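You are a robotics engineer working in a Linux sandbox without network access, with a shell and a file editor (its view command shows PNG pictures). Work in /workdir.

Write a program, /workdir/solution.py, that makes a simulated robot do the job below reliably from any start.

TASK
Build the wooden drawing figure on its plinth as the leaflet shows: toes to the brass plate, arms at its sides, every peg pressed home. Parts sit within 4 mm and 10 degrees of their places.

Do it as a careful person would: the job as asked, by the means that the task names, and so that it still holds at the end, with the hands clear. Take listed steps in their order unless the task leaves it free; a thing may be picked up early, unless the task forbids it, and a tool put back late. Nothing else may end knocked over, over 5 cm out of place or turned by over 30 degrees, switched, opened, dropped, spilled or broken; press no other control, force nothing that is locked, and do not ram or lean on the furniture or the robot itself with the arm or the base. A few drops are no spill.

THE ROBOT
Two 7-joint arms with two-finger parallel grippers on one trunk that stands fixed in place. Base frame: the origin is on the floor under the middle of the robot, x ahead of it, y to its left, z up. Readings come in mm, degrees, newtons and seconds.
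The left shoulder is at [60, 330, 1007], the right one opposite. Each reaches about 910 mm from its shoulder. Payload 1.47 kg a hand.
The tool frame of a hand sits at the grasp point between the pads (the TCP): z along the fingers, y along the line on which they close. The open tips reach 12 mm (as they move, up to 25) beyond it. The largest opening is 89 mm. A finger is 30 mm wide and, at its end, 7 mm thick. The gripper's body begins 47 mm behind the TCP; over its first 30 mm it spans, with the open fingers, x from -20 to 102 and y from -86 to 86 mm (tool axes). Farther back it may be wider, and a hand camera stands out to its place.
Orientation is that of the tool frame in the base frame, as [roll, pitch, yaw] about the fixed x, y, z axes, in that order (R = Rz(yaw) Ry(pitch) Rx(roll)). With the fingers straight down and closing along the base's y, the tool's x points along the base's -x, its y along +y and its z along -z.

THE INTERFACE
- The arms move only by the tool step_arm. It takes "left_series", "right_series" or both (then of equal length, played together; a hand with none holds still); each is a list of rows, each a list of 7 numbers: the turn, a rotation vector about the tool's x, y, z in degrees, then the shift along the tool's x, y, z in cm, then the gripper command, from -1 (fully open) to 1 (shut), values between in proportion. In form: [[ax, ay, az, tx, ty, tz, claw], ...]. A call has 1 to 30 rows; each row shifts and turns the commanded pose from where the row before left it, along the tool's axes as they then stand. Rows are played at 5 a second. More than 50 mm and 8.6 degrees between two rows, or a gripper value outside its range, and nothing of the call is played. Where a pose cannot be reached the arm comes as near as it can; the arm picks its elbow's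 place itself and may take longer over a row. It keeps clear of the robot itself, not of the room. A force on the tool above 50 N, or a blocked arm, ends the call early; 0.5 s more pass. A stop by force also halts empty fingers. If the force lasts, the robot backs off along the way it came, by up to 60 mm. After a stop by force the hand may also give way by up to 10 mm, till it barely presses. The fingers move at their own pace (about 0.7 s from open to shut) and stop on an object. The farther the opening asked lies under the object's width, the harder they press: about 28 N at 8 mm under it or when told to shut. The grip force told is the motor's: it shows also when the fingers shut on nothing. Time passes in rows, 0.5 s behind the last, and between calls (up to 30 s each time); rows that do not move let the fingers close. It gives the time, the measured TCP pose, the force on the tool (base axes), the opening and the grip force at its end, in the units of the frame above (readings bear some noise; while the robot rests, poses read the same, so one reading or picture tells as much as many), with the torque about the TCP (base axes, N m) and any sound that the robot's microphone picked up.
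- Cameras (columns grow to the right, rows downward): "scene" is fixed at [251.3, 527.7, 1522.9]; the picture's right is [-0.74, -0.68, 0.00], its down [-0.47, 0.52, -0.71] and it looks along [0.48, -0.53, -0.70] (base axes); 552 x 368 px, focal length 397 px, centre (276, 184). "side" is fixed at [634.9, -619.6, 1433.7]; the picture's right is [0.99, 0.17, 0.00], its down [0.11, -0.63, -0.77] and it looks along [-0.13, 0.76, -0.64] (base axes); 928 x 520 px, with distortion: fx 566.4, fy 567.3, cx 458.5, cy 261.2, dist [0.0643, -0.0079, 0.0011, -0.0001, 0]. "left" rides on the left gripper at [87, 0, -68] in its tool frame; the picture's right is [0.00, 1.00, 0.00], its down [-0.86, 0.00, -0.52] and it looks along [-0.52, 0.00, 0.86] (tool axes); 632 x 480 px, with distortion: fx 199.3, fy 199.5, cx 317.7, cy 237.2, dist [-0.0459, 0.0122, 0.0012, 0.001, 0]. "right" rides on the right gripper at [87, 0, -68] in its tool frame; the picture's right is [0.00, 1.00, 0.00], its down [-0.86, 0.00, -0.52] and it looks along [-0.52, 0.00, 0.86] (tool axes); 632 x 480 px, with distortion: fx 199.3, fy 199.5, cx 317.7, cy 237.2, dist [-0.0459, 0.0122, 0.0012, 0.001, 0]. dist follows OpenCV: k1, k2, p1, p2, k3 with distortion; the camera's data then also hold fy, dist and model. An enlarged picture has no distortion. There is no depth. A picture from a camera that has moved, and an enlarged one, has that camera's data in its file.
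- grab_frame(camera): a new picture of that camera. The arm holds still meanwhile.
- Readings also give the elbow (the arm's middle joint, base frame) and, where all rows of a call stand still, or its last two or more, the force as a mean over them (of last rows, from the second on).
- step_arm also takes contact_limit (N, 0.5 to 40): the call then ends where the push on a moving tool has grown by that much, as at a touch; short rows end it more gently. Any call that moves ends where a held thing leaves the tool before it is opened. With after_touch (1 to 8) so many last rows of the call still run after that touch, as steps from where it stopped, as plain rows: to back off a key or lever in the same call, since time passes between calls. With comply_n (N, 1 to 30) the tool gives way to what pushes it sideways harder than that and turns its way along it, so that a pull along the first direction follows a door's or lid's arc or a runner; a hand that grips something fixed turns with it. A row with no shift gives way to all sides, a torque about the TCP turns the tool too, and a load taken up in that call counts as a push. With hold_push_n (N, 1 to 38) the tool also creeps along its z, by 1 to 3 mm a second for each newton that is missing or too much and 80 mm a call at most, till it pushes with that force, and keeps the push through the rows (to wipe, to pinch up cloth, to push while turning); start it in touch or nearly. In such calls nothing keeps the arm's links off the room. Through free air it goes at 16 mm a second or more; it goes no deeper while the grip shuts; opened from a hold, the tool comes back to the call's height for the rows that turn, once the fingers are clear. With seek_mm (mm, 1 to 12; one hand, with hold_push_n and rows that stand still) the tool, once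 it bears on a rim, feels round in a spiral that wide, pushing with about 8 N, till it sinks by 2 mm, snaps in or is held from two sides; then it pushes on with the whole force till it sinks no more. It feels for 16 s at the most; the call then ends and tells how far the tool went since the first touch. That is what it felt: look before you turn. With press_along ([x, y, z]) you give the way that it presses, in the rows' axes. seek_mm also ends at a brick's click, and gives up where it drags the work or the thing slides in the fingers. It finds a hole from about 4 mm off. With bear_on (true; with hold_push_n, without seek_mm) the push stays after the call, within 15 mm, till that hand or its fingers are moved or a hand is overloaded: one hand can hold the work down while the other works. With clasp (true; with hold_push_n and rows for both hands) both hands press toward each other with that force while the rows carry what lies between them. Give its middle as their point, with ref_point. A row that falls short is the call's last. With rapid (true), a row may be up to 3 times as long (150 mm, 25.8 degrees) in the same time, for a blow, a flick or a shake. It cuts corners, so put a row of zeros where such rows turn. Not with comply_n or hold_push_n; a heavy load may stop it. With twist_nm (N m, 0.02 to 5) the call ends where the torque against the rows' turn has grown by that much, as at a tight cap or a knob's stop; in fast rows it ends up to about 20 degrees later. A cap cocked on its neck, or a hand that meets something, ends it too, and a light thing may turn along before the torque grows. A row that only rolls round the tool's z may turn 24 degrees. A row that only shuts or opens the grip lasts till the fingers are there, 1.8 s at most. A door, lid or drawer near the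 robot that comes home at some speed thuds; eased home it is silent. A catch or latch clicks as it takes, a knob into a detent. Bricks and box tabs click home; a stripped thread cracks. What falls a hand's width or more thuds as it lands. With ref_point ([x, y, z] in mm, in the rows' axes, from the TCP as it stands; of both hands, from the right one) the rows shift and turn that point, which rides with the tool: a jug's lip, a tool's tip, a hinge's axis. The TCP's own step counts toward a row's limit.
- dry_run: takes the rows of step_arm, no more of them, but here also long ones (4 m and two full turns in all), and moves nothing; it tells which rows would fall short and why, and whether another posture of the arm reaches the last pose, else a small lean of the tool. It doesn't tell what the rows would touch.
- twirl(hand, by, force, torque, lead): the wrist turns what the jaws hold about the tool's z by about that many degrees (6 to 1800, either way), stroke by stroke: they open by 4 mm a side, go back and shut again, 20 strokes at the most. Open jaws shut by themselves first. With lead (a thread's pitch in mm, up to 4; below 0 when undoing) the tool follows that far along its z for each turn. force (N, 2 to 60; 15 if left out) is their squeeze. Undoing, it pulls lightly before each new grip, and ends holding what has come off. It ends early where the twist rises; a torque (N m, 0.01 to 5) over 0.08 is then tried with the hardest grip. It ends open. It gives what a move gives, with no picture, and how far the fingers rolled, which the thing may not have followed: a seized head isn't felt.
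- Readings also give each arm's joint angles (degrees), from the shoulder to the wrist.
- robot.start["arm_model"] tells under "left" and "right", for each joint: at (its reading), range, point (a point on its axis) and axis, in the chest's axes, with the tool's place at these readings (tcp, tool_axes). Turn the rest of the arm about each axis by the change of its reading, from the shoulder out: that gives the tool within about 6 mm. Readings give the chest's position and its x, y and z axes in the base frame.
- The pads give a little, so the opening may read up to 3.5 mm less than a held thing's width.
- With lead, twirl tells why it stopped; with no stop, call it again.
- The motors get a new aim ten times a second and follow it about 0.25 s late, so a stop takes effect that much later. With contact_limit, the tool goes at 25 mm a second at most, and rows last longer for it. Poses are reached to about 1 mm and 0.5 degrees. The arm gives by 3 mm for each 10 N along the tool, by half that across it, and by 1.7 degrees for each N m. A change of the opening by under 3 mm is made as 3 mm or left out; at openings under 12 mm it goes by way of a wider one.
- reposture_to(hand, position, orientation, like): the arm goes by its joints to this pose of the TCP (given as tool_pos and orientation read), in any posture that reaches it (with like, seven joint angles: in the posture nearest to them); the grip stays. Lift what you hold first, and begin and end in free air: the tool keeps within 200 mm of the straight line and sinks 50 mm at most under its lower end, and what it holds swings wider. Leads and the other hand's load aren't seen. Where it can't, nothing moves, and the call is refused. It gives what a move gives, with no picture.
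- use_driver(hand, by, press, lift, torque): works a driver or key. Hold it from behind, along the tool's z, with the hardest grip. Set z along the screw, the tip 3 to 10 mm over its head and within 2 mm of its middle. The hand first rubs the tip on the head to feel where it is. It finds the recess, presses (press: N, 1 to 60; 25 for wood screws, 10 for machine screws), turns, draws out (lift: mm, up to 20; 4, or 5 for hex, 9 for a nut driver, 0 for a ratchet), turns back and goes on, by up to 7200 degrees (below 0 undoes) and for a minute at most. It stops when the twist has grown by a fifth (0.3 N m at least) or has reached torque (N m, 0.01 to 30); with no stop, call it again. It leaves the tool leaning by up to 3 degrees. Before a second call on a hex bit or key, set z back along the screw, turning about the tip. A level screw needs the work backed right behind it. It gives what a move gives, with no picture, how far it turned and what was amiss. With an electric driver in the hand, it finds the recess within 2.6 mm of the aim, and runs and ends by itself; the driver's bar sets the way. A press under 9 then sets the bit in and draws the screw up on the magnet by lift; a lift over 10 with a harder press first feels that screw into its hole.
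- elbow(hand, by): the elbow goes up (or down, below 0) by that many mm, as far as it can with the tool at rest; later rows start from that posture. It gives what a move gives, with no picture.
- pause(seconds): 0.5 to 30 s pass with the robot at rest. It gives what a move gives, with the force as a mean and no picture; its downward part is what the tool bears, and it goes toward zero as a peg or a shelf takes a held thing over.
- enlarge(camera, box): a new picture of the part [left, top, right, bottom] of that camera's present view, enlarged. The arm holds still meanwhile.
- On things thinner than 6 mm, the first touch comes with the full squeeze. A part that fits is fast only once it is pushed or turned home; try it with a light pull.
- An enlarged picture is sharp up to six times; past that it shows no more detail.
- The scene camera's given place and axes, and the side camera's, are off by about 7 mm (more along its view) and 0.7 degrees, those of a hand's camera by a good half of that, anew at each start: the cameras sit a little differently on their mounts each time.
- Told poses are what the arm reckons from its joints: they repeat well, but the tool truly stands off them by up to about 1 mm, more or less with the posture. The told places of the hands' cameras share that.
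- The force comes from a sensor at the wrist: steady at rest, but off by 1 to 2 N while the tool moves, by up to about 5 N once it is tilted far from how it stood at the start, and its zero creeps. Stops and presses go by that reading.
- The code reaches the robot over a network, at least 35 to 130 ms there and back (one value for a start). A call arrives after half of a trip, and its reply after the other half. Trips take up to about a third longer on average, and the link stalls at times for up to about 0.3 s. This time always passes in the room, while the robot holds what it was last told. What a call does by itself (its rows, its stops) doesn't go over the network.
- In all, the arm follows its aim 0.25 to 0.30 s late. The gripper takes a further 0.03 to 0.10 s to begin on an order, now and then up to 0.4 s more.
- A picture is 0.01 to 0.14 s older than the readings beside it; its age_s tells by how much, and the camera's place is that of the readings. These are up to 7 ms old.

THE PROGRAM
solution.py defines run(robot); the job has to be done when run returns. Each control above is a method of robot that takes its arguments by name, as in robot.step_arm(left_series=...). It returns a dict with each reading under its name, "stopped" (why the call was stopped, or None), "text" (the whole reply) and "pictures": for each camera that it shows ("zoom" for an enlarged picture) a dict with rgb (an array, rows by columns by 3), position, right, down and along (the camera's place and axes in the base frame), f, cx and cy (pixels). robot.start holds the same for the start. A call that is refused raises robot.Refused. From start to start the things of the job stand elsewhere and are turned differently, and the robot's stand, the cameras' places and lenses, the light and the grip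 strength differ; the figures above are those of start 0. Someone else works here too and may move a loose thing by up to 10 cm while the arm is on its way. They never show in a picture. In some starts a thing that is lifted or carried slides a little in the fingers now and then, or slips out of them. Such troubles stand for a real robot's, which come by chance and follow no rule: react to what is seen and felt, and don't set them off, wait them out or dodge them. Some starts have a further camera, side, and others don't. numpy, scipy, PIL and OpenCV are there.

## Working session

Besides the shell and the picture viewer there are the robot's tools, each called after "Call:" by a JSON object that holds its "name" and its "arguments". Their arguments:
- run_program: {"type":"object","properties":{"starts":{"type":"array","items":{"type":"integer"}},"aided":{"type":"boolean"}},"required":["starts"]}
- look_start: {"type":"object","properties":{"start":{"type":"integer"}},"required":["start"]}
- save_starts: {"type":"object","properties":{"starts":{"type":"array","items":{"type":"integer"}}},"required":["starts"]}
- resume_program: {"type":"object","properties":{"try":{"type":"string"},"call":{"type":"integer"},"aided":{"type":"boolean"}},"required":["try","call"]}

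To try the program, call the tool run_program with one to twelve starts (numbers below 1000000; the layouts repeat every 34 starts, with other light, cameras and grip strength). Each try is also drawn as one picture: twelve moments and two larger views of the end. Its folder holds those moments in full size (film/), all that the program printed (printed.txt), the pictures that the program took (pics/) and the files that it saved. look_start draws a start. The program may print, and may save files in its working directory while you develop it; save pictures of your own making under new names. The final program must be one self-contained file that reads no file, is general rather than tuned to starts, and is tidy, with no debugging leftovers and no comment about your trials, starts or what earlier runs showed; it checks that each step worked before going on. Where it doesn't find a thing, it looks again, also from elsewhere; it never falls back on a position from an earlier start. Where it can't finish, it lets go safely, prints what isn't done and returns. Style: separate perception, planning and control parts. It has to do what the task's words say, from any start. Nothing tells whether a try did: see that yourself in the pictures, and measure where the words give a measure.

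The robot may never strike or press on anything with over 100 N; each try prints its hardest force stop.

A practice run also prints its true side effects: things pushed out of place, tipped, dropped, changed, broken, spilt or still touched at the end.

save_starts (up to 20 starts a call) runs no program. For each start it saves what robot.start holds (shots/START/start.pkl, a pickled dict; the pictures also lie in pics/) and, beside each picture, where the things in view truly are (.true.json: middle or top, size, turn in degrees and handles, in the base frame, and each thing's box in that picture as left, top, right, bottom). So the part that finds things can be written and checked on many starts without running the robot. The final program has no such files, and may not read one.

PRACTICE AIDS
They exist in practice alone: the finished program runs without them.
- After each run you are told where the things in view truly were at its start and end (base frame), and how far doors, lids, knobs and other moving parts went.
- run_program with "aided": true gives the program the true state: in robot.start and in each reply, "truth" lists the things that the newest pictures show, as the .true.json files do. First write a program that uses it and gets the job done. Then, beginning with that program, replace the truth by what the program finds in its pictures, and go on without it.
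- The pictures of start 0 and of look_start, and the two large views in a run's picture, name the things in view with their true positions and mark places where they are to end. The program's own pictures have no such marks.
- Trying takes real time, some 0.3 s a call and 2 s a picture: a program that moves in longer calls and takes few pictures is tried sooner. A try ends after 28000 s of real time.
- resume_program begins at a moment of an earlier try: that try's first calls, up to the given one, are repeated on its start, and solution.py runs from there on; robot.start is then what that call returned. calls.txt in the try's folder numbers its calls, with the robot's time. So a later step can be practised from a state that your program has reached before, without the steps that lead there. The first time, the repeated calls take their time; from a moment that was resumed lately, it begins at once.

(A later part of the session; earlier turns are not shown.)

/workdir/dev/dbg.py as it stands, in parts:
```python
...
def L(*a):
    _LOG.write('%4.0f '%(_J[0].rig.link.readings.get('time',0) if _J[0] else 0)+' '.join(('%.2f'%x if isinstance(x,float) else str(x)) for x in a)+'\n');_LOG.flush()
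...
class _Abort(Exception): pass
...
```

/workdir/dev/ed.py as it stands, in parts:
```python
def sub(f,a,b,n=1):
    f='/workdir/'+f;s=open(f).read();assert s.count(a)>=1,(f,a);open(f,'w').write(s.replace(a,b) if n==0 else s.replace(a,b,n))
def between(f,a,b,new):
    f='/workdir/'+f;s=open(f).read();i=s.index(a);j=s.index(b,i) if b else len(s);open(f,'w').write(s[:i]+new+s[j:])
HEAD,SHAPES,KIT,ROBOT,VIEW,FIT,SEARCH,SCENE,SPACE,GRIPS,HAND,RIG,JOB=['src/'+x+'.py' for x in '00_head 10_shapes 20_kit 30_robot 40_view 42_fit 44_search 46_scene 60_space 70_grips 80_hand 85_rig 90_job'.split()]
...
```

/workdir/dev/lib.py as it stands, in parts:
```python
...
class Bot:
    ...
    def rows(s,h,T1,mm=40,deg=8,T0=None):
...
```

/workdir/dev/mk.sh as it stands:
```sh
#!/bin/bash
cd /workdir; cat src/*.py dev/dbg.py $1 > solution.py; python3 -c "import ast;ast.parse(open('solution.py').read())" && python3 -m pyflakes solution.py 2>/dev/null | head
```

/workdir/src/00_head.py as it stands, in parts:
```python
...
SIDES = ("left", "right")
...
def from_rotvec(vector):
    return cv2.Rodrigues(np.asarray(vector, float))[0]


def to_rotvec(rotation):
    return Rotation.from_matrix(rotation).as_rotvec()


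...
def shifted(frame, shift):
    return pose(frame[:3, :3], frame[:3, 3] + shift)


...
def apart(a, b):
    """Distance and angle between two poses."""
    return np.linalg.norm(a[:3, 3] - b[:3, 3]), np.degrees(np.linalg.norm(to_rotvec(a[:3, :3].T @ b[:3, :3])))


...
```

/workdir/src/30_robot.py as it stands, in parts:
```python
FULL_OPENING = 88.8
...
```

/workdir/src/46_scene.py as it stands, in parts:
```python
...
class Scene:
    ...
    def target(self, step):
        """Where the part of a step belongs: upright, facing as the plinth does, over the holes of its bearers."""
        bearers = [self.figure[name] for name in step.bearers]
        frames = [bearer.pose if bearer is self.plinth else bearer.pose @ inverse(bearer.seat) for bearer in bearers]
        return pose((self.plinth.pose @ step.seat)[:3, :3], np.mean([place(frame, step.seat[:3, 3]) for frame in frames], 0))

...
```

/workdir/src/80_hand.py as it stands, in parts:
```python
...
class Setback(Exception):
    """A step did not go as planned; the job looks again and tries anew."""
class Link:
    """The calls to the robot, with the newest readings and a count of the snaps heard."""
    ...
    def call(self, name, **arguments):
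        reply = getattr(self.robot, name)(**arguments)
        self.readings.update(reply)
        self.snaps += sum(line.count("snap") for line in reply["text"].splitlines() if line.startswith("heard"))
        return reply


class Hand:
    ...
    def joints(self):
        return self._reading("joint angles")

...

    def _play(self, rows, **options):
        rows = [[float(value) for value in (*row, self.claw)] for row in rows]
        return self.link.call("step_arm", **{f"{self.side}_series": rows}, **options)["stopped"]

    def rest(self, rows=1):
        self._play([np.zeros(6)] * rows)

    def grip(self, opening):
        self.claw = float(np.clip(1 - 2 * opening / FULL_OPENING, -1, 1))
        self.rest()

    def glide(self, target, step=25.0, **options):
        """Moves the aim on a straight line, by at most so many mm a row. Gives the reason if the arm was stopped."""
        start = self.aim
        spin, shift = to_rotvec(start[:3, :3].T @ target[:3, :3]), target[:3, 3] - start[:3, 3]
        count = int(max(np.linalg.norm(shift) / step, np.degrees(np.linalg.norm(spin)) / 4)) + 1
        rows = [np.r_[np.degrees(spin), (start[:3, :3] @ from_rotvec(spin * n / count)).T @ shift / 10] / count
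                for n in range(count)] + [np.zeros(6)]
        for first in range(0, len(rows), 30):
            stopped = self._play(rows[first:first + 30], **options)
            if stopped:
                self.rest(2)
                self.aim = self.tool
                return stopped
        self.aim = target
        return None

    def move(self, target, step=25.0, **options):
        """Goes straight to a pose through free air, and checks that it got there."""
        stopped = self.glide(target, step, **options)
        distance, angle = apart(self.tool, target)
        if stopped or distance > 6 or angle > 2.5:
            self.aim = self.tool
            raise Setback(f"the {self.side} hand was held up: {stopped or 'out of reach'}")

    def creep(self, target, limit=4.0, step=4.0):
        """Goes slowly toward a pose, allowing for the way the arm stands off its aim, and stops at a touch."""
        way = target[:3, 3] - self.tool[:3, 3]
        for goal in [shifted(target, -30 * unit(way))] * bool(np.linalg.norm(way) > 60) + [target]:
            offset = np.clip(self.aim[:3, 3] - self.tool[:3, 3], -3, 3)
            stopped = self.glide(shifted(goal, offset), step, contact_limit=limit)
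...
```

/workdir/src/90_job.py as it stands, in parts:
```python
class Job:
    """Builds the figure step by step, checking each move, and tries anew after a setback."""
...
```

```bash
cd /workdir; sed -n 70,200p dev/dbg.py | cut -c1-260; grep -n " 146[6-9]\.[0-9] s" runs/041_start148/calls.txt
```

```text
_wrap(Hand,'grip',lambda r,p,t,h,o:o==0 and L('shut',h.side,h.opening))
_wrap(Job,'hand_over',lambda r,p,t,*a:L('handed',r.side),lambda J,g,m:L('HANDOVER',m.frame[:3,3].round(),'w',float(m.grip.width),'gap',float(Handover.gaps(g.hold,Handover.extents(m.grip,-1)[None])[0])))
_wrap(Job,'lay_down',None,lambda J,h,*a:L('LAY',*a))
def _a_check(r,p,t,J,step):
    part=J.scene.figure[step.name];L('check',step.name,'dz %.1f yaw %.1f'%(r,J.scene.askew(step,part)),'v',_N[0]-1,'%.2f'%agreement(part,[_LASTV[0]],J.scene.things(),.6),'cam',_LASTV[0].correction[:3,3]);_overlay(_LASTV[0],list(J.scene.figure.values()),J.scene
_wrap(Job,'check',_a_check)
def _a_seat(r,p,t,part,views,o,lm):
    L('seated',part.shape.name,r,*_d(p,part.pose),'v',[v.n for v in views])
    for v in views: _overlay(v,[part]+lm,o,'seated %.2f'%r)
_wrap(G,'fit_seated',_a_seat,lambda part,*a:part.pose.copy())
_SEAT=[None]
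_wrap(Job,'_hover',lambda r,*a:_SEAT.__setitem__(0,r[:3,3]))
def _state(J,step):
    name='state_%04d.pkl'%J.rig.link.readings['time'];pickle.dump(dict(scene=_dump(J.scene),pressed=J.pressed,mounts={k:m.correction for k,m in J.rig.mounts.items()},lenses=J.rig.lenses),open(name,'wb'));L('STATE',name,'%.1f'%J.rig.link.readings['time'],step.n
_wrap(Job,'advance',lambda r,p,t,J,step:step.name in J.pressed and L('DONE',step.name),_state)
_hp=Hand.press
def _press(h,at,unloaded,limit,deepest):
    g=h.glide;tr=[];z0=h.tool[:3,3]
    def gl(*a,**k):
        n=h.link.snaps;r=g(*a,**k);f=h.force-unloaded;tr.append('%.1f:%.0f%s%s'%(h.tool[2,3]-deepest,f[2],'(%.0f,%.0f)'%(f[0],f[1]) if np.hypot(*f[:2])>1.5 and limit<15 else '','*'*(h.link.snaps-n)));tr_l.append(np.hypot(*f[:2]));return r
    tr_l=[];h.glide=gl
    try: r=_hp(h,at,unloaded,limit,deepest)
    finally: del h.glide
    L('press','%.0f'%r,*tr,'lat %.1f'%max(tr_l),'off',(h.tool[:3,3]-(_SEAT[0] if limit<30 else z0))[:2]);return r
Hand.press=_press
_lc=Link.call;_REP=[]
def _call(s,name,**k):
    H=_J[0].hands;rec=name=='reposture_to' and [s.readings['time'],k['hand'],H[k['hand']].joints,np.array(k['like']),H[other(k['hand'])].joints,H[k['hand']].shape is not None,None]
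    if rec: _REP.append(rec)
    try: r=_lc(s,name,**k)
    except Exception as e:
        H=_J[0].hands;L('   REFUSED',name,e,k.get('hand'),np.array(k.get('like',0)),H['left'].joints,H['right'].joints,'gap %.0f'%gaps(LINKAGES['left'].balls(H['left'].joints),Linkage.RADII,LINKAGES['right'].balls(H['right'].joints),Linkage.RADII).min());raise
    if rec:
        rec[-1]=q=H[k['hand']].joints;K=LINKAGES[k['hand']]
        if np.linalg.norm(K.balls(q)-K.balls(rec[3]),axis=1).max()>30: L('   POSTURE OFF',k['hand'],q-rec[3],'from',rec[2],'like',rec[3],'gap %.0f'%gaps(K.balls(np.linspace(rec[2],rec[3],9)),Linkage.RADII,LINKAGES[other(k['hand'])].balls(rec[4]),Linkage.RADII)
    x=[l for l in r['text'].splitlines() if l.startswith('heard')]
    if x or (r.get('stopped') and 'contact_limit' not in k): L('   !',name,*x,r.get('stopped') or '')
    return r
Link.call=_call
def run(robot):
    S=G.get('RESUME') and pickle.load(open('/workdir/runs/'+RESUME,'rb'))
    if S: robot.start['pictures']=S['lenses']
    J=_J[0]=Job(robot)
    if S:
        BY={s.name:s for s in [x.shape for x in STEPS]+[*BASES,LEAFLET]};sd=S['scene'];T=[Thing(BY[n],p.copy()) for n,p,_ in sd['things']];k=len(sd['figure']);sc=Scene(T[0],T[k:k+2],T[-1])
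        for name,t in zip(sd['figure'][1:],T[1:k]): t.base=T[0];t.seat=[s for s in STEPS if s.name==name][0].seat;sc.figure[name]=t
        sc.loose=T[k+2:-1]
        for t,(_,_,seated) in zip(sc.loose,sd['things'][k+2:-1]):
            if seated: t.base=min(sc.boards,key=lambda b:np.linalg.norm(b.middle-t.middle));t.seat=inverse(t.base.pose)@t.pose
        J.scene,J.pressed,J.lost,J.surveys=sc,set(S['pressed']),False,1
        for s in SIDES: J.rig.mounts[s].correction=S['mounts'][s]
    try: J.run()
    except _Abort: _print('ABORT')
    except Exception: L(traceback.format_exc());_print(traceback.format_exc()[-700:])
    finally:
        pickle.dump(dict(views=_VIEWS,events=_EV,rep=_REP,mounts={k:m.correction for k,m in J.rig.mounts.items()}),open('dump.pkl','wb'));L('real %.0f cpu %.0f'%(time.time()-_T0,time.process_time()))
1128:1128 1466.0 s step_arm
1129:1129 1467.0 s step_arm
1130:1130 1468.3 s step_arm
1131:1131 1468.4 s enlarge
1132:1132 1468.5 s enlarge
```

```bash
cd /workdir; cat src/30_robot.py src/60_space.py
```

```text
FULL_OPENING = 88.8
EYE = np.array([87.0, 0.0, -68.0])  # a hand camera's place in the tool frame
EYE_AXES = np.array([[0, 1, 0], [-0.8556, 0, -0.5176], [-0.5176, 0, 0.8556]])  # its right, down and along


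def fingertip(opening):
    """How far the fingers reach beyond the TCP; they swing on parallel links."""
    return np.sqrt(55 ** 2 - (opening / 2 - 8.5) ** 2) - 29.7


def finger_plates(opening):
    """The two pads and the plates behind them, as a shape to match in a picture."""
    tip, pieces = fingertip(opening), []
    for half_x, half_y, y, start, end in ((14.65, 1, 1.1, -38, -1.45), (16, 2.45, 4.55, -20, -0.2)):
        levels = [(tip + z, rectangle(half_x - less, half_y)) for z, less in ((start, 0), (end - 2.2, 0), (end, 1.8))]
        pieces += [Piece(levels, (0, sign * (opening / 2 + y)), (False, True)) for sign in (1, -1)]
    return Shape("fingers", pieces)


class Gripper:
    """The shape of a hand at one opening, in the tool frame."""

    def __init__(self, opening):
        pad, tip = opening / 2, fingertip(opening)
        corner = [np.interp(opening, (0, 20, 40, 60, FULL_OPENING), values)
                  for values in ((53, 61, 69, 77, 86), (-39, -42, -48, -55, -67))]
        plate = [(x, y, z) for x, z in ((15.5, tip - 38), (15.5, tip - 2), (13.5, tip)) for y in (pad, pad + 7)]
        backing = list(itertools.product([8], (pad + 7, pad + 13.5), (tip - 45, tip - 9)))
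        inner = [(15, y + dy, z + dz) for y, z in ((pad + 11.5, tip - 45), (20, -75)) for dy, dz in oval(8, 8, 8)]
        outer = [(7, *point) for point in ((pad + 13.5, tip - 33), corner, (corner[0], corner[1] - 14), (35, -90))]
        self.fingers = [Hull(np.concatenate([np.array(points) * [1, sign, 1], np.array(points) * [-1, sign, 1]]))
                        for points in (plate, backing, inner, outer) for sign in (1, -1)]
        self.hulls = self.fingers + self.palm()
        self.middle, self.radius = np.array([15.0, 0, -85]), 135
        self.points = np.concatenate([hull.skin(4 if n < 4 else 7) for n, hull in enumerate(self.fingers)]
                                     + [self.palm_points()])
        self.coarse = self.points[np.unique(np.round(self.points / 22), axis=0, return_index=True)[1]]

    @staticmethod
    @functools.cache
    def palm():
        body = [(x, y, z) for xs, z in (((-20, 30), -47), ((-37, 37), -150)) for x in xs for y in (-52, 52)]
        strut = [(x + d, y, z + d) for x, z in ((36, -120), (92, -90)) for d in (-7, 7) for y in (-8, 8)]
        return [Hull(body), Hull.box((-56, -30), (-25, 25), (-121, -80)), Hull(strut + [(30, 0, -128)]),
                Hull([(92 + dx, y, -82 + dz) for dx, dz in oval(21, 21, 8) for y in (-16, 16)]),
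                Hull([(*point, z) for point in oval(42, 42, 10) for z in (-150, -200)])]

    @classmethod
    @functools.cache
    def palm_points(cls):
        return np.concatenate([hull.skin(10) for hull in cls.palm()])

    @classmethod
    def at(cls, opening):
        return cls._made(int(round(min(max(opening, 0), FULL_OPENING - 1))))

    @classmethod
    @functools.cache
    def _made(cls, opening):
        return cls(opening)


def about(axis, angles):
    """Rotations about the y (1) or z (2) axis by an array of angles in radians."""
    i, j = (axis + 1) % 3, (axis + 2) % 3
    result = np.zeros(np.shape(angles) + (3, 3))
    result[..., axis, axis] = 1
    result[..., i, i] = result[..., j, j] = np.cos(angles)
    result[..., j, i] = np.sin(angles)
    result[..., i, j] = -result[..., j, i]
    return result


class Linkage:
    """The kinematics of one arm."""

    UPPER, FORE, HAND = np.array([[52.5, 0, 293], [-77.5, 0, 342.5], [-76, 0, 246.8]])
    FLIP = np.diag([-1.0, -1, 1])
    LIMITS = np.array([(-175, 175), (-116, 118), (-175, 175), (-3, 181), (-175, 175), (-95, 178), (-175, 175)], float)
    SOFTNESS = np.array([0.7, 0.9, 1.25, 1.15, 1.0, 1.4, 1.4]) * 1e-6  # of the joints, in radians for each N mm
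    RADII = np.array([75, 80, 70, 65, 75, 65, 55, 55, 68, 52, 48, 58, 52, 30, 42, 42, 24])  # of the balls that wrap it
    HAND_BALLS = np.array([(0, 0, -175), (0, 0, -115), (0, 0, -60), EYE + (3, 0, -14), (0, 48, -45), (0, -48, -45),
                           (0, 0, 0)])

    def __init__(self, side):
        self.shoulder = np.array([60.0, 330 if side == "left" else -330, 1007])
        self.signs = np.array([-1, 1, -1, 1, -1, 1, -1] if side == "left" else [1] * 7)

    def links(self, joints):
        """The rotations after joints 3, 4, 6 and 7, and the places of elbow, wrist and TCP."""
        a = np.moveaxis(np.radians(joints) * self.signs, -1, 0)
        upper = about(2, a[0]) @ about(1, a[1]) @ about(2, a[2])
        fore = upper @ about(1, a[3])
        hand = fore @ about(2, a[4]) @ about(1, a[5])
        elbow = self.shoulder + upper @ self.UPPER
        wrist = elbow + fore @ self.FORE
        return upper, fore, hand, hand @ about(2, a[6]) @ self.FLIP, elbow, wrist, wrist + hand @ self.HAND

    def tool(self, joints):
        links = self.links(joints)
        return pose(links[3], links[6])

    def balls(self, joints):
        """The middles of the balls that wrap the arm, for an array of postures."""
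        upper, fore, hand, tool, elbow, wrist, tcp = self.links(joints)
        base = np.zeros_like(elbow) + self.shoulder
        arm = [base - 140 * Z, base, base + upper @ [0, 0, 110], base + upper @ [15, 0, 200], elbow,
               elbow + fore @ [-70, 0, 80], elbow + fore @ [-77.5, 0, 170], elbow + fore @ [-77.5, 0, 255], wrist,
               wrist + hand @ [-76, 0, 5]]
        return np.concatenate([np.stack(arm, -2), tcp[..., None, :] + self.HAND_BALLS @ np.swapaxes(tool, -1, -2)], -2)

    def postures(self, target, margin=12.0, step=3.0):
        """Joint angles that reach a tool pose: one for each step of the last joint and each branch."""
        last = np.radians(np.arange(self.LIMITS[6, 0] + margin, self.LIMITS[6, 1] - margin, step))
        hand = target[:3, :3] @ self.FLIP @ about(2, -last)
        line = target[:3, 3] - hand @ self.HAND - self.shoulder
        upper, fore, span = np.linalg.norm(self.UPPER), np.linalg.norm(self.FORE), np.linalg.norm(line, axis=1)
        cosine = (span ** 2 - upper ** 2 - fore ** 2) / (2 * upper * fore)
        bend = np.arccos(np.clip(cosine, -1, 1)) + np.arctan2(*self.UPPER[::2]) - np.arctan2(*self.FORE[::2])
        line, local = unit(line), unit(about(1, -bend) @ self.UPPER + self.FORE)
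        along = np.sum(line * hand[:, :, 1], axis=1)
        across = hand[:, :, 1] - along[:, None] * line
        share = -local[:, 2] * along / (np.linalg.norm(across, axis=1) * np.abs(local[:, 0]) + 1e-9)
        keep = np.tile(np.nonzero((np.abs(cosine) < 1) & (np.abs(share) < 1))[0], 2)
        last, hand, bend, line, local, across, share = (v[keep] for v in (last, hand, bend, line, local, across, share))
        sign = np.repeat([1, -1], len(keep) // 2)
        out = share[:, None] * unit(across) + (sign * np.sqrt(1 - share ** 2))[:, None] * np.cross(line, unit(across))
        z = local[:, 2:] * line + np.abs(local[:, :1]) * out
        x = local[:, :1] * line - np.sign(local[:, :1]) * local[:, 2:] * out
        forearm = np.stack([x, np.cross(z, x), z], -1)
        arm, wrist = forearm @ about(1, -bend), np.swapaxes(forearm, 1, 2) @ hand
        roll, pitch = np.arctan2(-wrist[:, 0, 1], wrist[:, 1, 1]), np.arctan2(-wrist[:, 2, 0], wrist[:, 2, 2])
        joints = np.concatenate([np.stack([
            np.arctan2(flip * arm[:, 1, 2], flip * arm[:, 0, 2]), flip * np.arccos(np.clip(arm[:, 2, 2], -1, 1)),
            np.arctan2(flip * arm[:, 2, 1], -flip * arm[:, 2, 0]), bend, roll, pitch, last], 1) for flip in (1, -1)])
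        joints = np.degrees(joints) * self.signs
        return joints[self.slack(joints) > margin]

    def slack(self, joints):
        """How far the joint that is nearest to one of its ends is from it."""
        return np.minimum(joints - self.LIMITS[:, 0], self.LIMITS[:, 1] - joints).min(-1)

    def jacobian(self, joints):
        *_, tool, _, _, tcp = self.links(joints + np.vstack([np.zeros(7), np.eye(7) * 0.01]))
        return np.c_[tcp[1:] - tcp[0], to_rotvec(tool[1:] @ tool[0].T)].T / np.radians(0.01)

    def follow(self, joints, target):
        """The posture that results when the tool is led straight to a pose nearby; None where it can't follow."""
        scale = np.array([1, 1, 1, 200, 200, 200])
        for _ in range(40):
            now = self.tool(joints)
            error = np.r_[target[:3, 3] - now[:3, 3], to_rotvec(target[:3, :3] @ now[:3, :3].T)] * scale
            size = np.linalg.norm(error)
            if size < 0.2:
                return joints
            jacobian = self.jacobian(joints) * scale[:, None]
            step = jacobian.T @ np.linalg.solve(jacobian @ jacobian.T + 100 * np.eye(6), error * min(1, 30 / size))
            joints = joints + np.degrees(step)
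            if self.slack(joints) < 6:
                break
        return None

    def give(self, joints, force, at):
        """The shift and the rotation vector by which the tool gives way to a force that acts at a point."""
        tool, jacobian = self.tool(joints), self.jacobian(joints)
        moment = np.cross(at - tool[:3, 3], force)
        motion = jacobian @ (self.SOFTNESS * (jacobian.T @ np.r_[force, moment]))
        lengthwise = tool[:3, 2] * (tool[:3, 2] @ force)
        return motion[:3] + 0.32 * lengthwise + 0.18 * (force - lengthwise), motion[3:] + 2.6e-5 * moment


LINKAGES = {side: Linkage(side) for side in SIDES}


# ======================================================================================================================
# PLANNING
# ======================================================================================================================

# What may stand on the table before it has been seen.
UNSEEN = [Thing(Shape("unseen", [block(300, half_y, 0, height)], spacing=100), seat(x + 300, y, TABLE))
          for x, y, half_y, height in ((400, 0, 500, 100), (520, 0, 500, 180), (780, 200, 300, 270))]


class Relief:
    """The height of all that stands on the table, seen from above in cells of 1 mm."""

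    CORNER, SIZE, COARSE = np.array([200, -700]), (850, 1400), 5

    def __init__(self, things):
        self.heights = np.full(self.SIZE, TABLE, np.float32)
        self.heights[970 - self.CORNER[0]:] = 1010  # the furniture behind the table
        self._grown = {}
        for thing in things:
            for hull in thing.shape.hulls:
                self._add(hull, thing.pose)

    def _add(self, hull, frame):
        corners = place(frame, hull.corners)[:, :2] - self.CORNER
        low = np.clip(corners.min(0).astype(int) - 1, 0, self.SIZE)
        high = np.clip(corners.max(0).astype(int) + 3, 0, self.SIZE)
        cells = np.stack(np.meshgrid(*map(np.arange, low, high), indexing="ij"), -1) + self.CORNER
        origins = place(inverse(frame), np.dstack([cells, np.zeros(cells.shape[:2])]))
        bottom, top = hull.span(origins, frame[2, :3], 0.2)
        window = self.heights[low[0]:high[0], low[1]:high[1]]
        np.maximum(window, np.where(top > bottom, top, 0), out=window, casting="unsafe")

    def headroom(self, points, margin):
        """How high each point is over all that lies within a margin beside it."""
        cell = 1 if margin < 10 else self.COARSE
        if margin not in self._grown:
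            pooled = cv2.dilate(self.heights, np.ones((cell, cell), np.uint8))[::cell, ::cell]
            offsets = np.arange(-int(margin / cell), int(margin / cell) + 1) * cell
            self._grown[margin] = cv2.dilate(pooled, (np.hypot(*np.meshgrid(offsets, offsets)) <= margin).astype(np.uint8))
        heights = self._grown[margin]
        rows, columns = (np.clip((points[..., n] - self.CORNER[n]) / cell + 0.5, 0, heights.shape[n] - 1).astype(np.int32)
                         for n in (0, 1))
        return points[..., 2] - heights[rows, columns]


def awkwardness(side, joints):
    """A cost for postures: low for a high elbow and for joints that are far from their ends."""
    linkage = LINKAGES[side]
    elbow = linkage.links(joints)[4]
    return ((1300 - elbow[..., 2]) / 120 + (joints[..., 0] / 110) ** 2 + (joints[..., 2] / 90) ** 2
            + 0.4 * (joints[..., 4] / 90) ** 2 + (np.maximum(0, 40 - linkage.slack(joints)) / 14) ** 2
            + (np.maximum(0, 58 - joints[..., 3]) / 12) ** 2 + (np.maximum(0, joints[..., 5] - 110) / 12) ** 2)


class Space:
    """Where one arm is free to be, given the things on the table, the other arm and what the hand carries."""

    BERTH = 22  # kept around the hand on its way through the air
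    GAP = 35  # kept to the other arm
    POST = np.array([30.0, 0.0])

    def __init__(self, side, relief, other_joints=None, opening=FULL_OPENING, load=None):
        self.side, self.linkage, self.relief = side, LINKAGES[side], relief
        self.other_balls = None if other_joints is None else LINKAGES[other(side)].balls(other_joints)
        self.hand = np.concatenate([Gripper.at(opening).coarse] + ([] if load is None else [load]))
        self.gap = self.GAP

    def _arm_room(self, joints):
        """The room to spare between the links and each of: the table, the trunk, the own arm and the other arm."""
        balls, radii = self.linkage.balls(joints), Linkage.RADII
        links, sizes = balls[..., 3:10, :], radii[3:10]
        rooms = [(self.relief.headroom(links, 60) - sizes - 8).min(-1), (self.relief.headroom(links, 85) - sizes / 2).min(-1),
                 (np.linalg.norm(balls[..., 2:, :2] - self.POST, axis=-1) - radii[2:] - 70).min(-1),
                 gaps(balls[..., 8:, :], radii[8:], balls[..., :4, :], radii[:4]).min((-1, -2)),
                 gaps(balls[..., 11:, :], radii[11:], balls[..., 4:7, :], radii[4:7]).min((-1, -2))]
        if self.other_balls is not None:
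            rooms.append(gaps(balls, radii, self.other_balls, radii).min((-1, -2)) - self.gap)
        return np.stack(rooms, -1)

    def _room(self, joints):
        """The same, and that between the hand and the table."""
        *_, tool, _, _, tcp = self.linkage.links(joints)
        points = tcp[..., None, :] + self.hand @ np.swapaxes(tool, -1, -2)
        below = self.relief.headroom(points, self.BERTH).min(-1, keepdims=True) - self.BERTH + 5
        return np.concatenate([self._arm_room(joints), below], -1)

    def arm_clear(self, joints):
        return (self._arm_room(joints) > 0).all(-1)

    def rise_needed(self, tool):
        """How far the hand has to go up from a pose to be in free air."""
        return max(0.0, self.BERTH + 3 - self.relief.headroom(place(tool, self.hand), self.BERTH + 5).min())

    def within_reach(self, target):
        return np.linalg.norm(place(target, -Linkage.HAND[2] * Z) - self.linkage.shoulder) < 720

    def effort(self, target):
        """The cost of the best posture for a tool pose; infinite where there is none."""
        joints = self.linkage.postures(target, step=7.0) if self.within_reach(target) else []
        return awkwardness(self.side, joints[self.arm_clear(joints)]).min(initial=np.inf) if len(joints) else np.inf

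    def posture(self, target, near=None, rise=0.0):
        """The best posture for a tool pose, as it stands a given height over the pose, and its cost."""
        joints = self.linkage.postures(target)
        joints = joints[self.arm_clear(joints)]
        costs = awkwardness(self.side, joints)
        if near is not None:
            costs = costs + (((joints - near) / [90, 90, 90, 120, 150, 150, 200]) ** 2).sum(-1)
        for n in np.argsort(costs)[:6:2]:
            above = self.linkage.follow(joints[n], shifted(target, rise * Z)) if rise else joints[n]
            if above is not None and self.arm_clear(above) and np.abs(above - joints[n]).max() < 30 + rise / 3:
                return above, costs[n]
        return None, np.inf

    def passable(self, a, b):
        """Whether the straight line between two postures is free. Where room lacks at an end, it has to grow from there."""
        count = int(np.abs((b - a) * [1, 1, 1, 1, 0.6, 0.6, 0.3]).max() / 1.5) + 2
        room = self._room(np.linspace(a, b, count + 1))
        least = np.minimum(np.maximum.accumulate(room), np.maximum.accumulate(room[::-1])[::-1]) - 3
        return (room > np.minimum(least, 0)).all()

    def route(self, start, goal, random):
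        """Postures to pass through on straight lines in joint space; None where no way is found."""
        if self._room(goal).min() < -self.gap:
            return None
        if self.passable(start, goal):
            return [goal]
        trees = [[start]], [[goal]]
        for attempt in range(600):
            grown, far = trees[attempt % 2], trees[1 - attempt % 2]
            branch = grown[random.integers(len(grown)) if attempt > 40 else 0]
            if attempt % 4 < 2:
                shift = random.normal(0, 50, 3) + (-40, 0, 90)
                node = self.linkage.follow(branch[-1], shifted(self.linkage.tool(branch[-1]), shift))
            else:
                node = branch[-1] + (far[0][0] - branch[-1]) * random.uniform(0, 0.6) + random.normal(0, 15, 7)
            if node is None or self.linkage.slack(node) < 8 or self._room(node).min() < 0 or not self.passable(branch[-1], node):
                continue
            grown.append(branch + [node])
            for twig in (far[0], far[-1]):
                if self.passable(node, twig[-1]):
                    path = grown[-1] + twig[::-1]
                    return self._straightened(path[::-1] if attempt % 2 else path)
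        return None

    def _straightened(self, path):
        result, here = [], 0
        while here < len(path) - 1:
            here = next(n for n in range(len(path) - 1, here, -1) if n == here + 1 or self.passable(path[here], path[n]))
            result.append(path[here])
        return result


def gaps(a, a_radii, b, b_radii):
    return np.linalg.norm(a[..., :, None, :] - b[..., None, :, :], axis=-1) - a_radii[:, None] - b_radii
```

```bash
cd /workdir; cat > /tmp/x.py <<'E'
RESUME="041_start148/state_1468.pkl"
_lc2=Link.call
def _call2(s,name,**k):
    r=_lc2(s,name,**k)
    if name=='step_arm' and s.readings['time']>1490:
        L('TEXT',len(k.get('right_series',[])),[l for l in r['text'].splitlines() if not l.startswith(('left_','chest','right_ft','right_mo','right_g','right_op','time'))])
    if s.readings['time']>1503: raise _Abort()
    return r
Link.call=_call2
E
dev/mk.sh /tmp/x.py; sed -n 1128,1135p runs/041_start148/calls.txt
```

```text
1128 1466.0 s step_arm
1129 1467.0 s step_arm
1130 1468.3 s step_arm
1131 1468.4 s enlarge
1132 1468.5 s enlarge
1133 1472.5 s step_arm
1134 1473.8 s reposture_to
1135 1475.6 s reposture_to
```

Call:
{"name": "resume_program", "arguments": {"try": "041_start148", "call": 1132, "aided": true}}

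```text
start 148: the program ran to its end; ended at 1504 s after 25 calls; force stops 0; side effects: fig arm l is still touched; picture: runs/042_start148/film.png
truly, at the start (base frame, mm): figure plinth middle [693.0, 40.0, 749.0], turned -159.0 degrees; wooden pelvis middle [715.0, -110.0, 770.0], turned -90.0 degrees; wooden arm middle [781.0, -120.0, 840.0], turned 90.0 degrees; wooden arm middle [781.0, -180.0, 840.0], turned -90.0 degrees; wooden foot middle [634.0, 346.0, 749.0], turned 52.0 degrees; wooden shin middle [698.0, 279.0, 785.0], turned -85.0 degrees; wooden thigh middle [753.0, 285.0, 786.0], turned -85.0 degrees; wooden foot middle [604.0, 206.0, 749.0], turned -42.0 degrees; wooden shin middle [634.0, 136.0, 749.0], turned -64.0 degrees; wooden thigh middle [594.0, 294.0, 752.0], turned 164.0 degrees; waist ball middle [657.0, -95.0, 763.0], turned -90.0 degrees; wooden chest piece middle [802.0, -264.0, 755.0], turned -105.0 degrees; wooden neck middle [615.0, -166.0, 747.0], turned -99.0 degrees; wooden head middle [657.0, -205.0, 771.0], turned -90.0 degrees; trunk board middle [715.0, -150.0, 821.0], turned -90.0 degrees; leg board middle [702.0, 240.0, 748.0], turned -85.0 degrees
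truly, at the end (base frame, mm): figure plinth middle [692.0, 40.0, 749.0], turned -159.0 degrees; wooden pelvis middle [692.0, 40.0, 923.0], turned -159.0 degrees; wooden arm middle [780.0, -82.0, 863.0], turned 87.0 degrees; wooden arm middle [781.0, -179.0, 840.0], turned -91.0 degrees; wooden foot middle [703.0, 55.0, 765.0], turned -156.0 degrees; wooden shin middle [707.0, 45.0, 808.0], turned -99.0 degrees; wooden thigh middle [707.0, 45.0, 873.0], turned -100.0 degrees; wooden foot middle [674.0, 44.0, 765.0], turned -160.0 degrees; wooden shin middle [677.0, 34.0, 808.0], turned 156.0 degrees; wooden thigh middle [677.0, 34.0, 873.0], turned 53.0 degrees; waist ball middle [692.0, 40.0, 950.0], turned -143.0 degrees; wooden chest piece middle [692.0, 40.0, 991.0], turned 21.0 degrees; wooden neck middle [692.0, 40.0, 1022.0], turned -171.0 degrees; wooden head middle [657.0, -205.0, 771.0], turned -90.0 degrees; trunk board middle [715.0, -150.0, 821.0], turned -90.0 degrees; figure leaflet middle [930.0, 182.0, 873.0], turned -91.0 degrees
ABORT
```

```bash
cd /workdir; tail -12 runs/042_start148/log.txt | cut -c1-330; cat > /tmp/x.py <<'E'
def run(robot):
    robot.start['pictures']={s:dict(f=1,cx=1,cy=1) for s in SIDES}
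    J=_J[0]=Job(robot);h=J.hands['right']
    def show(t): L(t,[l for l in h.link.readings['text'].splitlines() if not l.startswith(('left_ft','left_mo','left_g','left_o','chest','right_ft','right_mo','right_g','right_op','time'))])
    show('start')
    h.rest();show('rest')
    h.creep(shifted(h.tool,-20*Z),5);show('creep')
    h.glide(shifted(h.tool,-10*Z));show('glide')
    h.glide(shifted(h.tool,20*Z));show('glide up')
E
dev/mk.sh /tmp/x.py
```

```text
1468 STATE state_1468.pkl 1468.5 right arm
1468 PLAN arm lean 0 [ 781. -121.  841.] right direct cost 6.34 w 19.60 open 35.60 tilt 60 cpu 3
1496 TEXT 1 ['right_tool_pos: [781.1, -119.7, 964.0]', 'right_orientation: [-179.8, -59.6, 88.7]', 'right_mean force: [-0.76, 0.74, 0.53]', 'right_joint angles: [-12.8, 73.0, 52.1, 33.4, 10.5, 75.6, -86.7]', 'right_elbow: [352.0, -354.2, 1062.0]', "right joints allow a turn about the tool's z of: [270.0, -90.0]"]
1496 recheck arm 0.68 [-0.7  1.7  0.1] [ 0.1 -0.   1.5] v 0
1497 TEXT 2 ['right_tool_pos: [778.4, -118.7, 963.7]', 'right_orientation: [-179.2, -59.5, 89.4]', 'right_joint angles: [-8.9, 76.4, 52.2, 24.0, 9.2, 81.0, -86.1]', 'right_elbow: [355.0, -334.0, 1045.0]', "right joints allow a turn about the tool's z of: [0.0, 0.0]"]
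1500 TEXT 12 ['right_tool_pos: [782.1, -116.7, 920.1]', 'right_orientation: [-179.1, -59.5, 89.4]', 'right_joint angles: [-10.0, 81.0, 59.9, 25.2, 0.7, 78.3, -87.2]', 'right_elbow: [357.2, -335.9, 1026.8]', "right joints allow a turn about the tool's z of: [270.0, -90.0]"]
1500 creep right [ 1.6  1.2 -0.2] F [-0.2  0.   0.2] 
1501 TEXT 1 ['right_tool_pos: [782.1, -116.7, 920.1]', 'right_orientation: [-179.1, -59.5, 89.4]', 'right_mean force: [-0.88, 0.46, 0.91]', 'right_joint angles: [-10.0, 81.0, 59.9, 25.2, 0.7, 78.3, -87.2]', 'right_elbow: [357.2, -335.9, 1026.8]', "right joints allow a turn about the tool's z of: [270.0, -90.0]"]
1501 shut right 19.20
1503 TEXT 5 ['right_tool_pos: [781.2, -117.0, 931.8]', 'right_orientation: [-179.2, -59.5, 89.4]', 'right_joint angles: [-10.8, 79.8, 60.7, 26.6, 0.2, 78.1, -86.4]', 'right_elbow: [356.0, -339.9, 1033.1]', "right joints allow a turn about the tool's z of: [260.0, -90.0]"]
1504 TEXT 3 ['right_tool_pos: [780.0, -79.6, 943.1]', 'right_orientation: [-179.2, -59.5, 89.4]', 'right_joint angles: [-5.9, 80.0, 60.3, 23.0, 0.3, 77.4, -84.1]', 'right_elbow: [356.1, -314.9, 1032.0]', "right joints allow a turn about the tool's z of: [260.0, -90.0]"]
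1504 real 831 cpu 5
```

Call:
{"name": "resume_program", "arguments": {"try": "041_start148", "call": 1152, "aided": true}}

```text
start 148: the program ran to its end; ended at 1501 s after 4 calls; force stops 0; side effects: none; picture: runs/043_start148/film.png
truly, at the start (base frame, mm): figure plinth middle [693.0, 40.0, 749.0], turned -159.0 degrees; wooden pelvis middle [715.0, -110.0, 770.0], turned -90.0 degrees; wooden arm middle [781.0, -120.0, 840.0], turned 90.0 degrees; wooden arm middle [781.0, -180.0, 840.0], turned -90.0 degrees; wooden foot middle [634.0, 346.0, 749.0], turned 52.0 degrees; wooden shin middle [698.0, 279.0, 785.0], turned -85.0 degrees; wooden thigh middle [753.0, 285.0, 786.0], turned -85.0 degrees; wooden foot middle [604.0, 206.0, 749.0], turned -42.0 degrees; wooden shin middle [634.0, 136.0, 749.0], turned -64.0 degrees; wooden thigh middle [594.0, 294.0, 752.0], turned 164.0 degrees; waist ball middle [657.0, -95.0, 763.0], turned -90.0 degrees; wooden chest piece middle [802.0, -264.0, 755.0], turned -105.0 degrees; wooden neck middle [615.0, -166.0, 747.0], turned -99.0 degrees; wooden head middle [657.0, -205.0, 771.0], turned -90.0 degrees; trunk board middle [715.0, -150.0, 821.0], turned -90.0 degrees; leg board middle [702.0, 240.0, 748.0], turned -85.0 degrees
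truly, at the end (base frame, mm): figure plinth middle [692.0, 40.0, 749.0], turned -159.0 degrees; wooden pelvis middle [692.0, 40.0, 923.0], turned -159.0 degrees; wooden arm middle [781.0, -120.0, 840.0], turned 90.0 degrees; wooden arm middle [781.0, -179.0, 840.0], turned -90.0 degrees; wooden foot middle [703.0, 55.0, 765.0], turned -156.0 degrees; wooden shin middle [707.0, 45.0, 808.0], turned -99.0 degrees; wooden thigh middle [707.0, 45.0, 873.0], turned -100.0 degrees; wooden foot middle [674.0, 44.0, 765.0], turned -160.0 degrees; wooden shin middle [677.0, 34.0, 808.0], turned 156.0 degrees; wooden thigh middle [677.0, 34.0, 873.0], turned 53.0 degrees; waist ball middle [692.0, 40.0, 950.0], turned -143.0 degrees; wooden chest piece middle [692.0, 40.0, 991.0], turned 21.0 degrees; wooden neck middle [692.0, 40.0, 1022.0], turned -171.0 degrees; wooden head middle [657.0, -205.0, 771.0], turned -90.0 degrees; trunk board middle [715.0, -150.0, 821.0], turned -90.0 degrees; figure leaflet middle [930.0, 182.0, 873.0], turned -91.0 degrees
```

```bash
cd /workdir; cat runs/043_start148/log.txt | cut -c1-700
```

```text
1496 start ['left_tool_pos: [350.2, 379.4, 1099.9]', 'left_joint angles: [-8.6, -52.8, -2.5, 142.3, 1.6, 71.0, -10.6]', 'left_elbow: [-139.9, 302.1, 1226.0]', 'right_tool_pos: [778.8, -117.2, 963.5]', 'right_orientation: [-179.8, -59.7, 90.2]', 'right_joint angles: [-8.8, 77.9, 57.8, 22.5, 3.6, 81.4, -85.3]', 'right_elbow: [355.8, -331.1, 1041.0]', 'right hand out of reach, approached as far as the arm can: row 1 (row 1: the arm is stretched; short by 4.0 mm and 0.0 degrees)', "right joints allow a turn about the tool's z of: [260.0, -90.0]"]
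1497 rest ['left_tool_pos: [350.2, 379.4, 1099.9]', 'left_mean force: [-1.72, 1.42, -0.16]', 'left_joint angles: [-8.6, -52.8, -2.5, 142.3, 1.6, 71.0, -10.6]', 'left_elbow: [-139.9, 302.1, 1226.0]', 'right_tool_pos: [778.8, -117.2, 963.5]', 'right_orientation: [-179.8, -59.7, 90.2]', 'right_mean force: [-0.54, 0.42, 0.65]', 'right_joint angles: [-8.8, 77.9, 57.8, 22.5, 3.6, 81.4, -85.3]', 'right_elbow: [355.8, -331.1, 1041.0]', "right joints allow a turn about the tool's z of: [260.0, -90.0]"]
1499 creep right [-0.6 -0.4 -0.1] F [-0.1  0.1  0.2] 
1499 creep ['left_tool_pos: [350.3, 379.3, 1099.9]', 'left_joint angles: [-8.6, -52.8, -2.5, 142.2, 1.6, 71.0, -10.6]', 'left_elbow: [-139.9, 302.1, 1226.0]', 'right_tool_pos: [778.2, -117.6, 943.4]', 'right_orientation: [-179.8, -59.7, 90.2]', 'right_joint angles: [-13.9, 77.1, 60.7, 32.8, 1.3, 75.8, -86.3]', 'right_elbow: [354.0, -355.0, 1047.9]', "right joints allow a turn about the tool's z of: [270.0, -90.0]"]
1500 glide ['left_tool_pos: [350.3, 379.3, 1099.9]', 'left_joint angles: [-8.6, -52.8, -2.5, 142.2, 1.6, 71.0, -10.6]', 'left_elbow: [-139.9, 302.1, 1226.0]', 'right_tool_pos: [777.4, -118.0, 933.3]', 'right_orientation: [-179.8, -59.7, 90.2]', 'right_joint angles: [-15.2, 77.1, 60.7, 35.7, 1.4, 74.1, -87.1]', 'right_elbow: [353.1, -361.8, 1048.2]', "right joints allow a turn about the tool's z of: [270.0, -90.0]"]
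1501 glide up ['left_tool_pos: [350.3, 379.3, 1099.9]', 'left_joint angles: [-8.6, -52.8, -2.5, 142.2, 1.6, 71.0, -10.6]', 'left_elbow: [-139.9, 302.1, 1226.0]', 'right_tool_pos: [776.8, -118.7, 953.3]', 'right_orientation: [-179.9, -59.7, 90.2]', 'right_joint angles: [-14.4, 76.0, 60.7, 33.6, 1.6, 76.0, -85.8]', 'right_elbow: [353.0, -357.9, 1053.0]', "right joints allow a turn about the tool's z of: [270.0, -90.0]"]
```

```bash
cd /workdir; cat > /tmp/e.py <<'E'
exec(open('/workdir/dev/ed.py').read())
between(HAND,'''    def _play(self, rows, **options):''','''    def move(self, target''','''    def _play(self, rows, **options):
        """Plays rows, and tells whether all of them were played in full."""
        for first in range(0, len(rows), 30):
            series = [[float(value) for value in (*row, self.claw)] for row in rows[first:first + 30]]
            reply = self.link.call("step_arm", **{f"{self.side}_series": series}, **options)
            if reply["stopped"] or "out of reach" in reply["text"]:
                return False
        return True

    def rest(self, rows=1):
        self._play([np.zeros(6)] * rows)

    def grip(self, opening):
        self.claw = float(np.clip(1 - 2 * opening / FULL_OPENING, -1, 1))
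        self.rest()

    def _rows(self, target, step):
        start = self.aim
        spin, shift = to_rotvec(start[:3, :3].T @ target[:3, :3]), target[:3, 3] - start[:3, 3]
        count = int(max(np.linalg.norm(shift) / step, np.degrees(np.linalg.norm(spin)) / 4)) + 1
        return [np.r_[np.degrees(spin), (start[:3, :3] @ from_rotvec(spin * n / count)).T @ shift / 10] / count
                for n in range(count)] + [np.zeros(6)]

    def glide(self, target, step=25.0, **options):
        """Moves the aim on a straight line, by at most so many mm a row. Gives the reason if the arm was stopped.

        Where a row falls short, the move is taken up again from where the tool stands."""
        for _ in range(3):
            if self._play(self._rows(target, step), **options):
                self.aim = target
                return None
            stopped = self.link.readings["stopped"]
            self.rest(2)
            self.aim = self.tool
            if stopped:
                return stopped
        if apart(self.tool, target)[0] > 6:
            raise Setback(f"the {self.side} hand can't reach so far")
        return None

''')
sub(SPACE,'''            + (np.maximum(0, 58 - joints[..., 3]) / 12) ** 2 + (np.maximum(0, joints[..., 5] - 110) / 12) ** 2)''',
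'''            + (np.maximum(0, 58 - joints[..., 3]) / 12) ** 2 + (np.maximum(0, 42 - joints[..., 3]) / 4) ** 2
            + (np.maximum(0, joints[..., 5] - 110) / 12) ** 2)''')
E
cat dev/ed.py; python3 /tmp/e.py; sed -n 62,112p src/80_hand.py; grep -n -B14 -A2 ">> arm: its peg" runs/041_start135/log.txt | cut -c1-150 | tail -32
```

```text
def sub(f,a,b,n=1):
    f='/workdir/'+f;s=open(f).read();assert s.count(a)>=1,(f,a);open(f,'w').write(s.replace(a,b) if n==0 else s.replace(a,b,n))
def between(f,a,b,new):
    f='/workdir/'+f;s=open(f).read();i=s.index(a);j=s.index(b,i) if b else len(s);open(f,'w').write(s[:i]+new+s[j:])
HEAD,SHAPES,KIT,ROBOT,VIEW,FIT,SEARCH,SCENE,SPACE,GRIPS,HAND,RIG,JOB=['src/'+x+'.py' for x in '00_head 10_shapes 20_kit 30_robot 40_view 42_fit 44_search 46_scene 60_space 70_grips 80_hand 85_rig 90_job'.split()]
DBG='dev/dbg.py'
    def part(self):
        """The part in the fingers, where it is now."""
        return Thing(self.shape, self.tool @ inverse(self.hold.tool))

    def holds(self, width):
        return width - 5 < self.opening < width + 2.5

    def _play(self, rows, **options):
        """Plays rows, and tells whether all of them were played in full."""
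        for first in range(0, len(rows), 30):
            series = [[float(value) for value in (*row, self.claw)] for row in rows[first:first + 30]]
            reply = self.link.call("step_arm", **{f"{self.side}_series": series}, **options)
            if reply["stopped"] or "out of reach" in reply["text"]:
                return False
        return True

    def rest(self, rows=1):
        self._play([np.zeros(6)] * rows)

    def grip(self, opening):
        self.claw = float(np.clip(1 - 2 * opening / FULL_OPENING, -1, 1))
        self.rest()

    def _rows(self, target, step):
        start = self.aim
        spin, shift = to_rotvec(start[:3, :3].T @ target[:3, :3]), target[:3, 3] - start[:3, 3]
        count = int(max(np.linalg.norm(shift) / step, np.degrees(np.linalg.norm(spin)) / 4)) + 1
        return [np.r_[np.degrees(spin), (start[:3, :3] @ from_rotvec(spin * n / count)).T @ shift / 10] / count
                for n in range(count)] + [np.zeros(6)]

    def glide(self, target, step=25.0, **options):
        """Moves the aim on a straight line, by at most so many mm a row. Gives the reason if the arm was stopped.

        Where a row falls short, the move is taken up again from where the tool stands."""
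        for _ in range(3):
            if self._play(self._rows(target, step), **options):
                self.aim = target
                return None
            stopped = self.link.readings["stopped"]
            self.rest(2)
            self.aim = self.tool
            if stopped:
                return stopped
        if apart(self.tool, target)[0] > 6:
            raise Setback(f"the {self.side} hand can't reach so far")
        return None

    def move(self, target, step=25.0, **options):
        """Goes straight to a pose through free air, and checks that it got there."""
        stopped = self.glide(target, step, **options)
        distance, angle = apart(self.tool, target)
275-1349 creep right [-0.3  1.1  0.3] F [ 0.2  0.5 -0.5] 
276-1353 creep right [-0.1 -0.3  4.1] F [ 0.  -0.1  1.3] STOP
277-1356 press 8 2.3:5 2.2:8 2.8:3 lat 0.8 off [0.6 1.6]
278-1377 held arm 0.47 [-0.5 -0.  -0.9] [ 0.7  2.8 -0.6] v [145, 146, 147] cpu 2
279-1377 figure [-0.1 -0.  -0.3] 0.76 0.72 0.61 dev [ 0.1  0.1 -0.2] v [145, 146, 147] eyes [(-82, -1), (99, 34), (-173, 12)]
280-1380 creep right [ 0.5  0.2 -0.1] F [ 0.3 -0.1  0.2] 
281-1384 creep right [-0.1 -0.1  4.5] F [0.  0.  0.9] STOP
282-1389 press 9 2.9:3 2.6:6 2.3:9 3.0:2 lat 1.1 off [-0.7 -1.4]
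283-1391 creep right [-0.8  1.   0.3] F [-0.1 -0.4 -0.4] 
284-1395 creep right [0.1 1.  3.9] F [0.1 0.5 1.2] STOP
285-1398 press 8 2.2:3 2.0:8 2.4:2 lat 1.0 off [-0.9  2.5]
286-1400 creep right [-0.3 -0.1  0.7] F [0.1 0.2 0.2] 
287-1404 creep right [-0.1  0.1  4.5] F [-0.3  0.5  0.7] STOP
288-1408 press 9 2.9:2 2.6:6 2.5:9 2.7:1 lat 1.0 off [ 0.1 -1.2]
289:1409 >> arm: its peg did not find the hole
290-1413 LAY
291-1435 creep right [-0.  -0.   0.4] F [0.1 0.3 0.4] 
```

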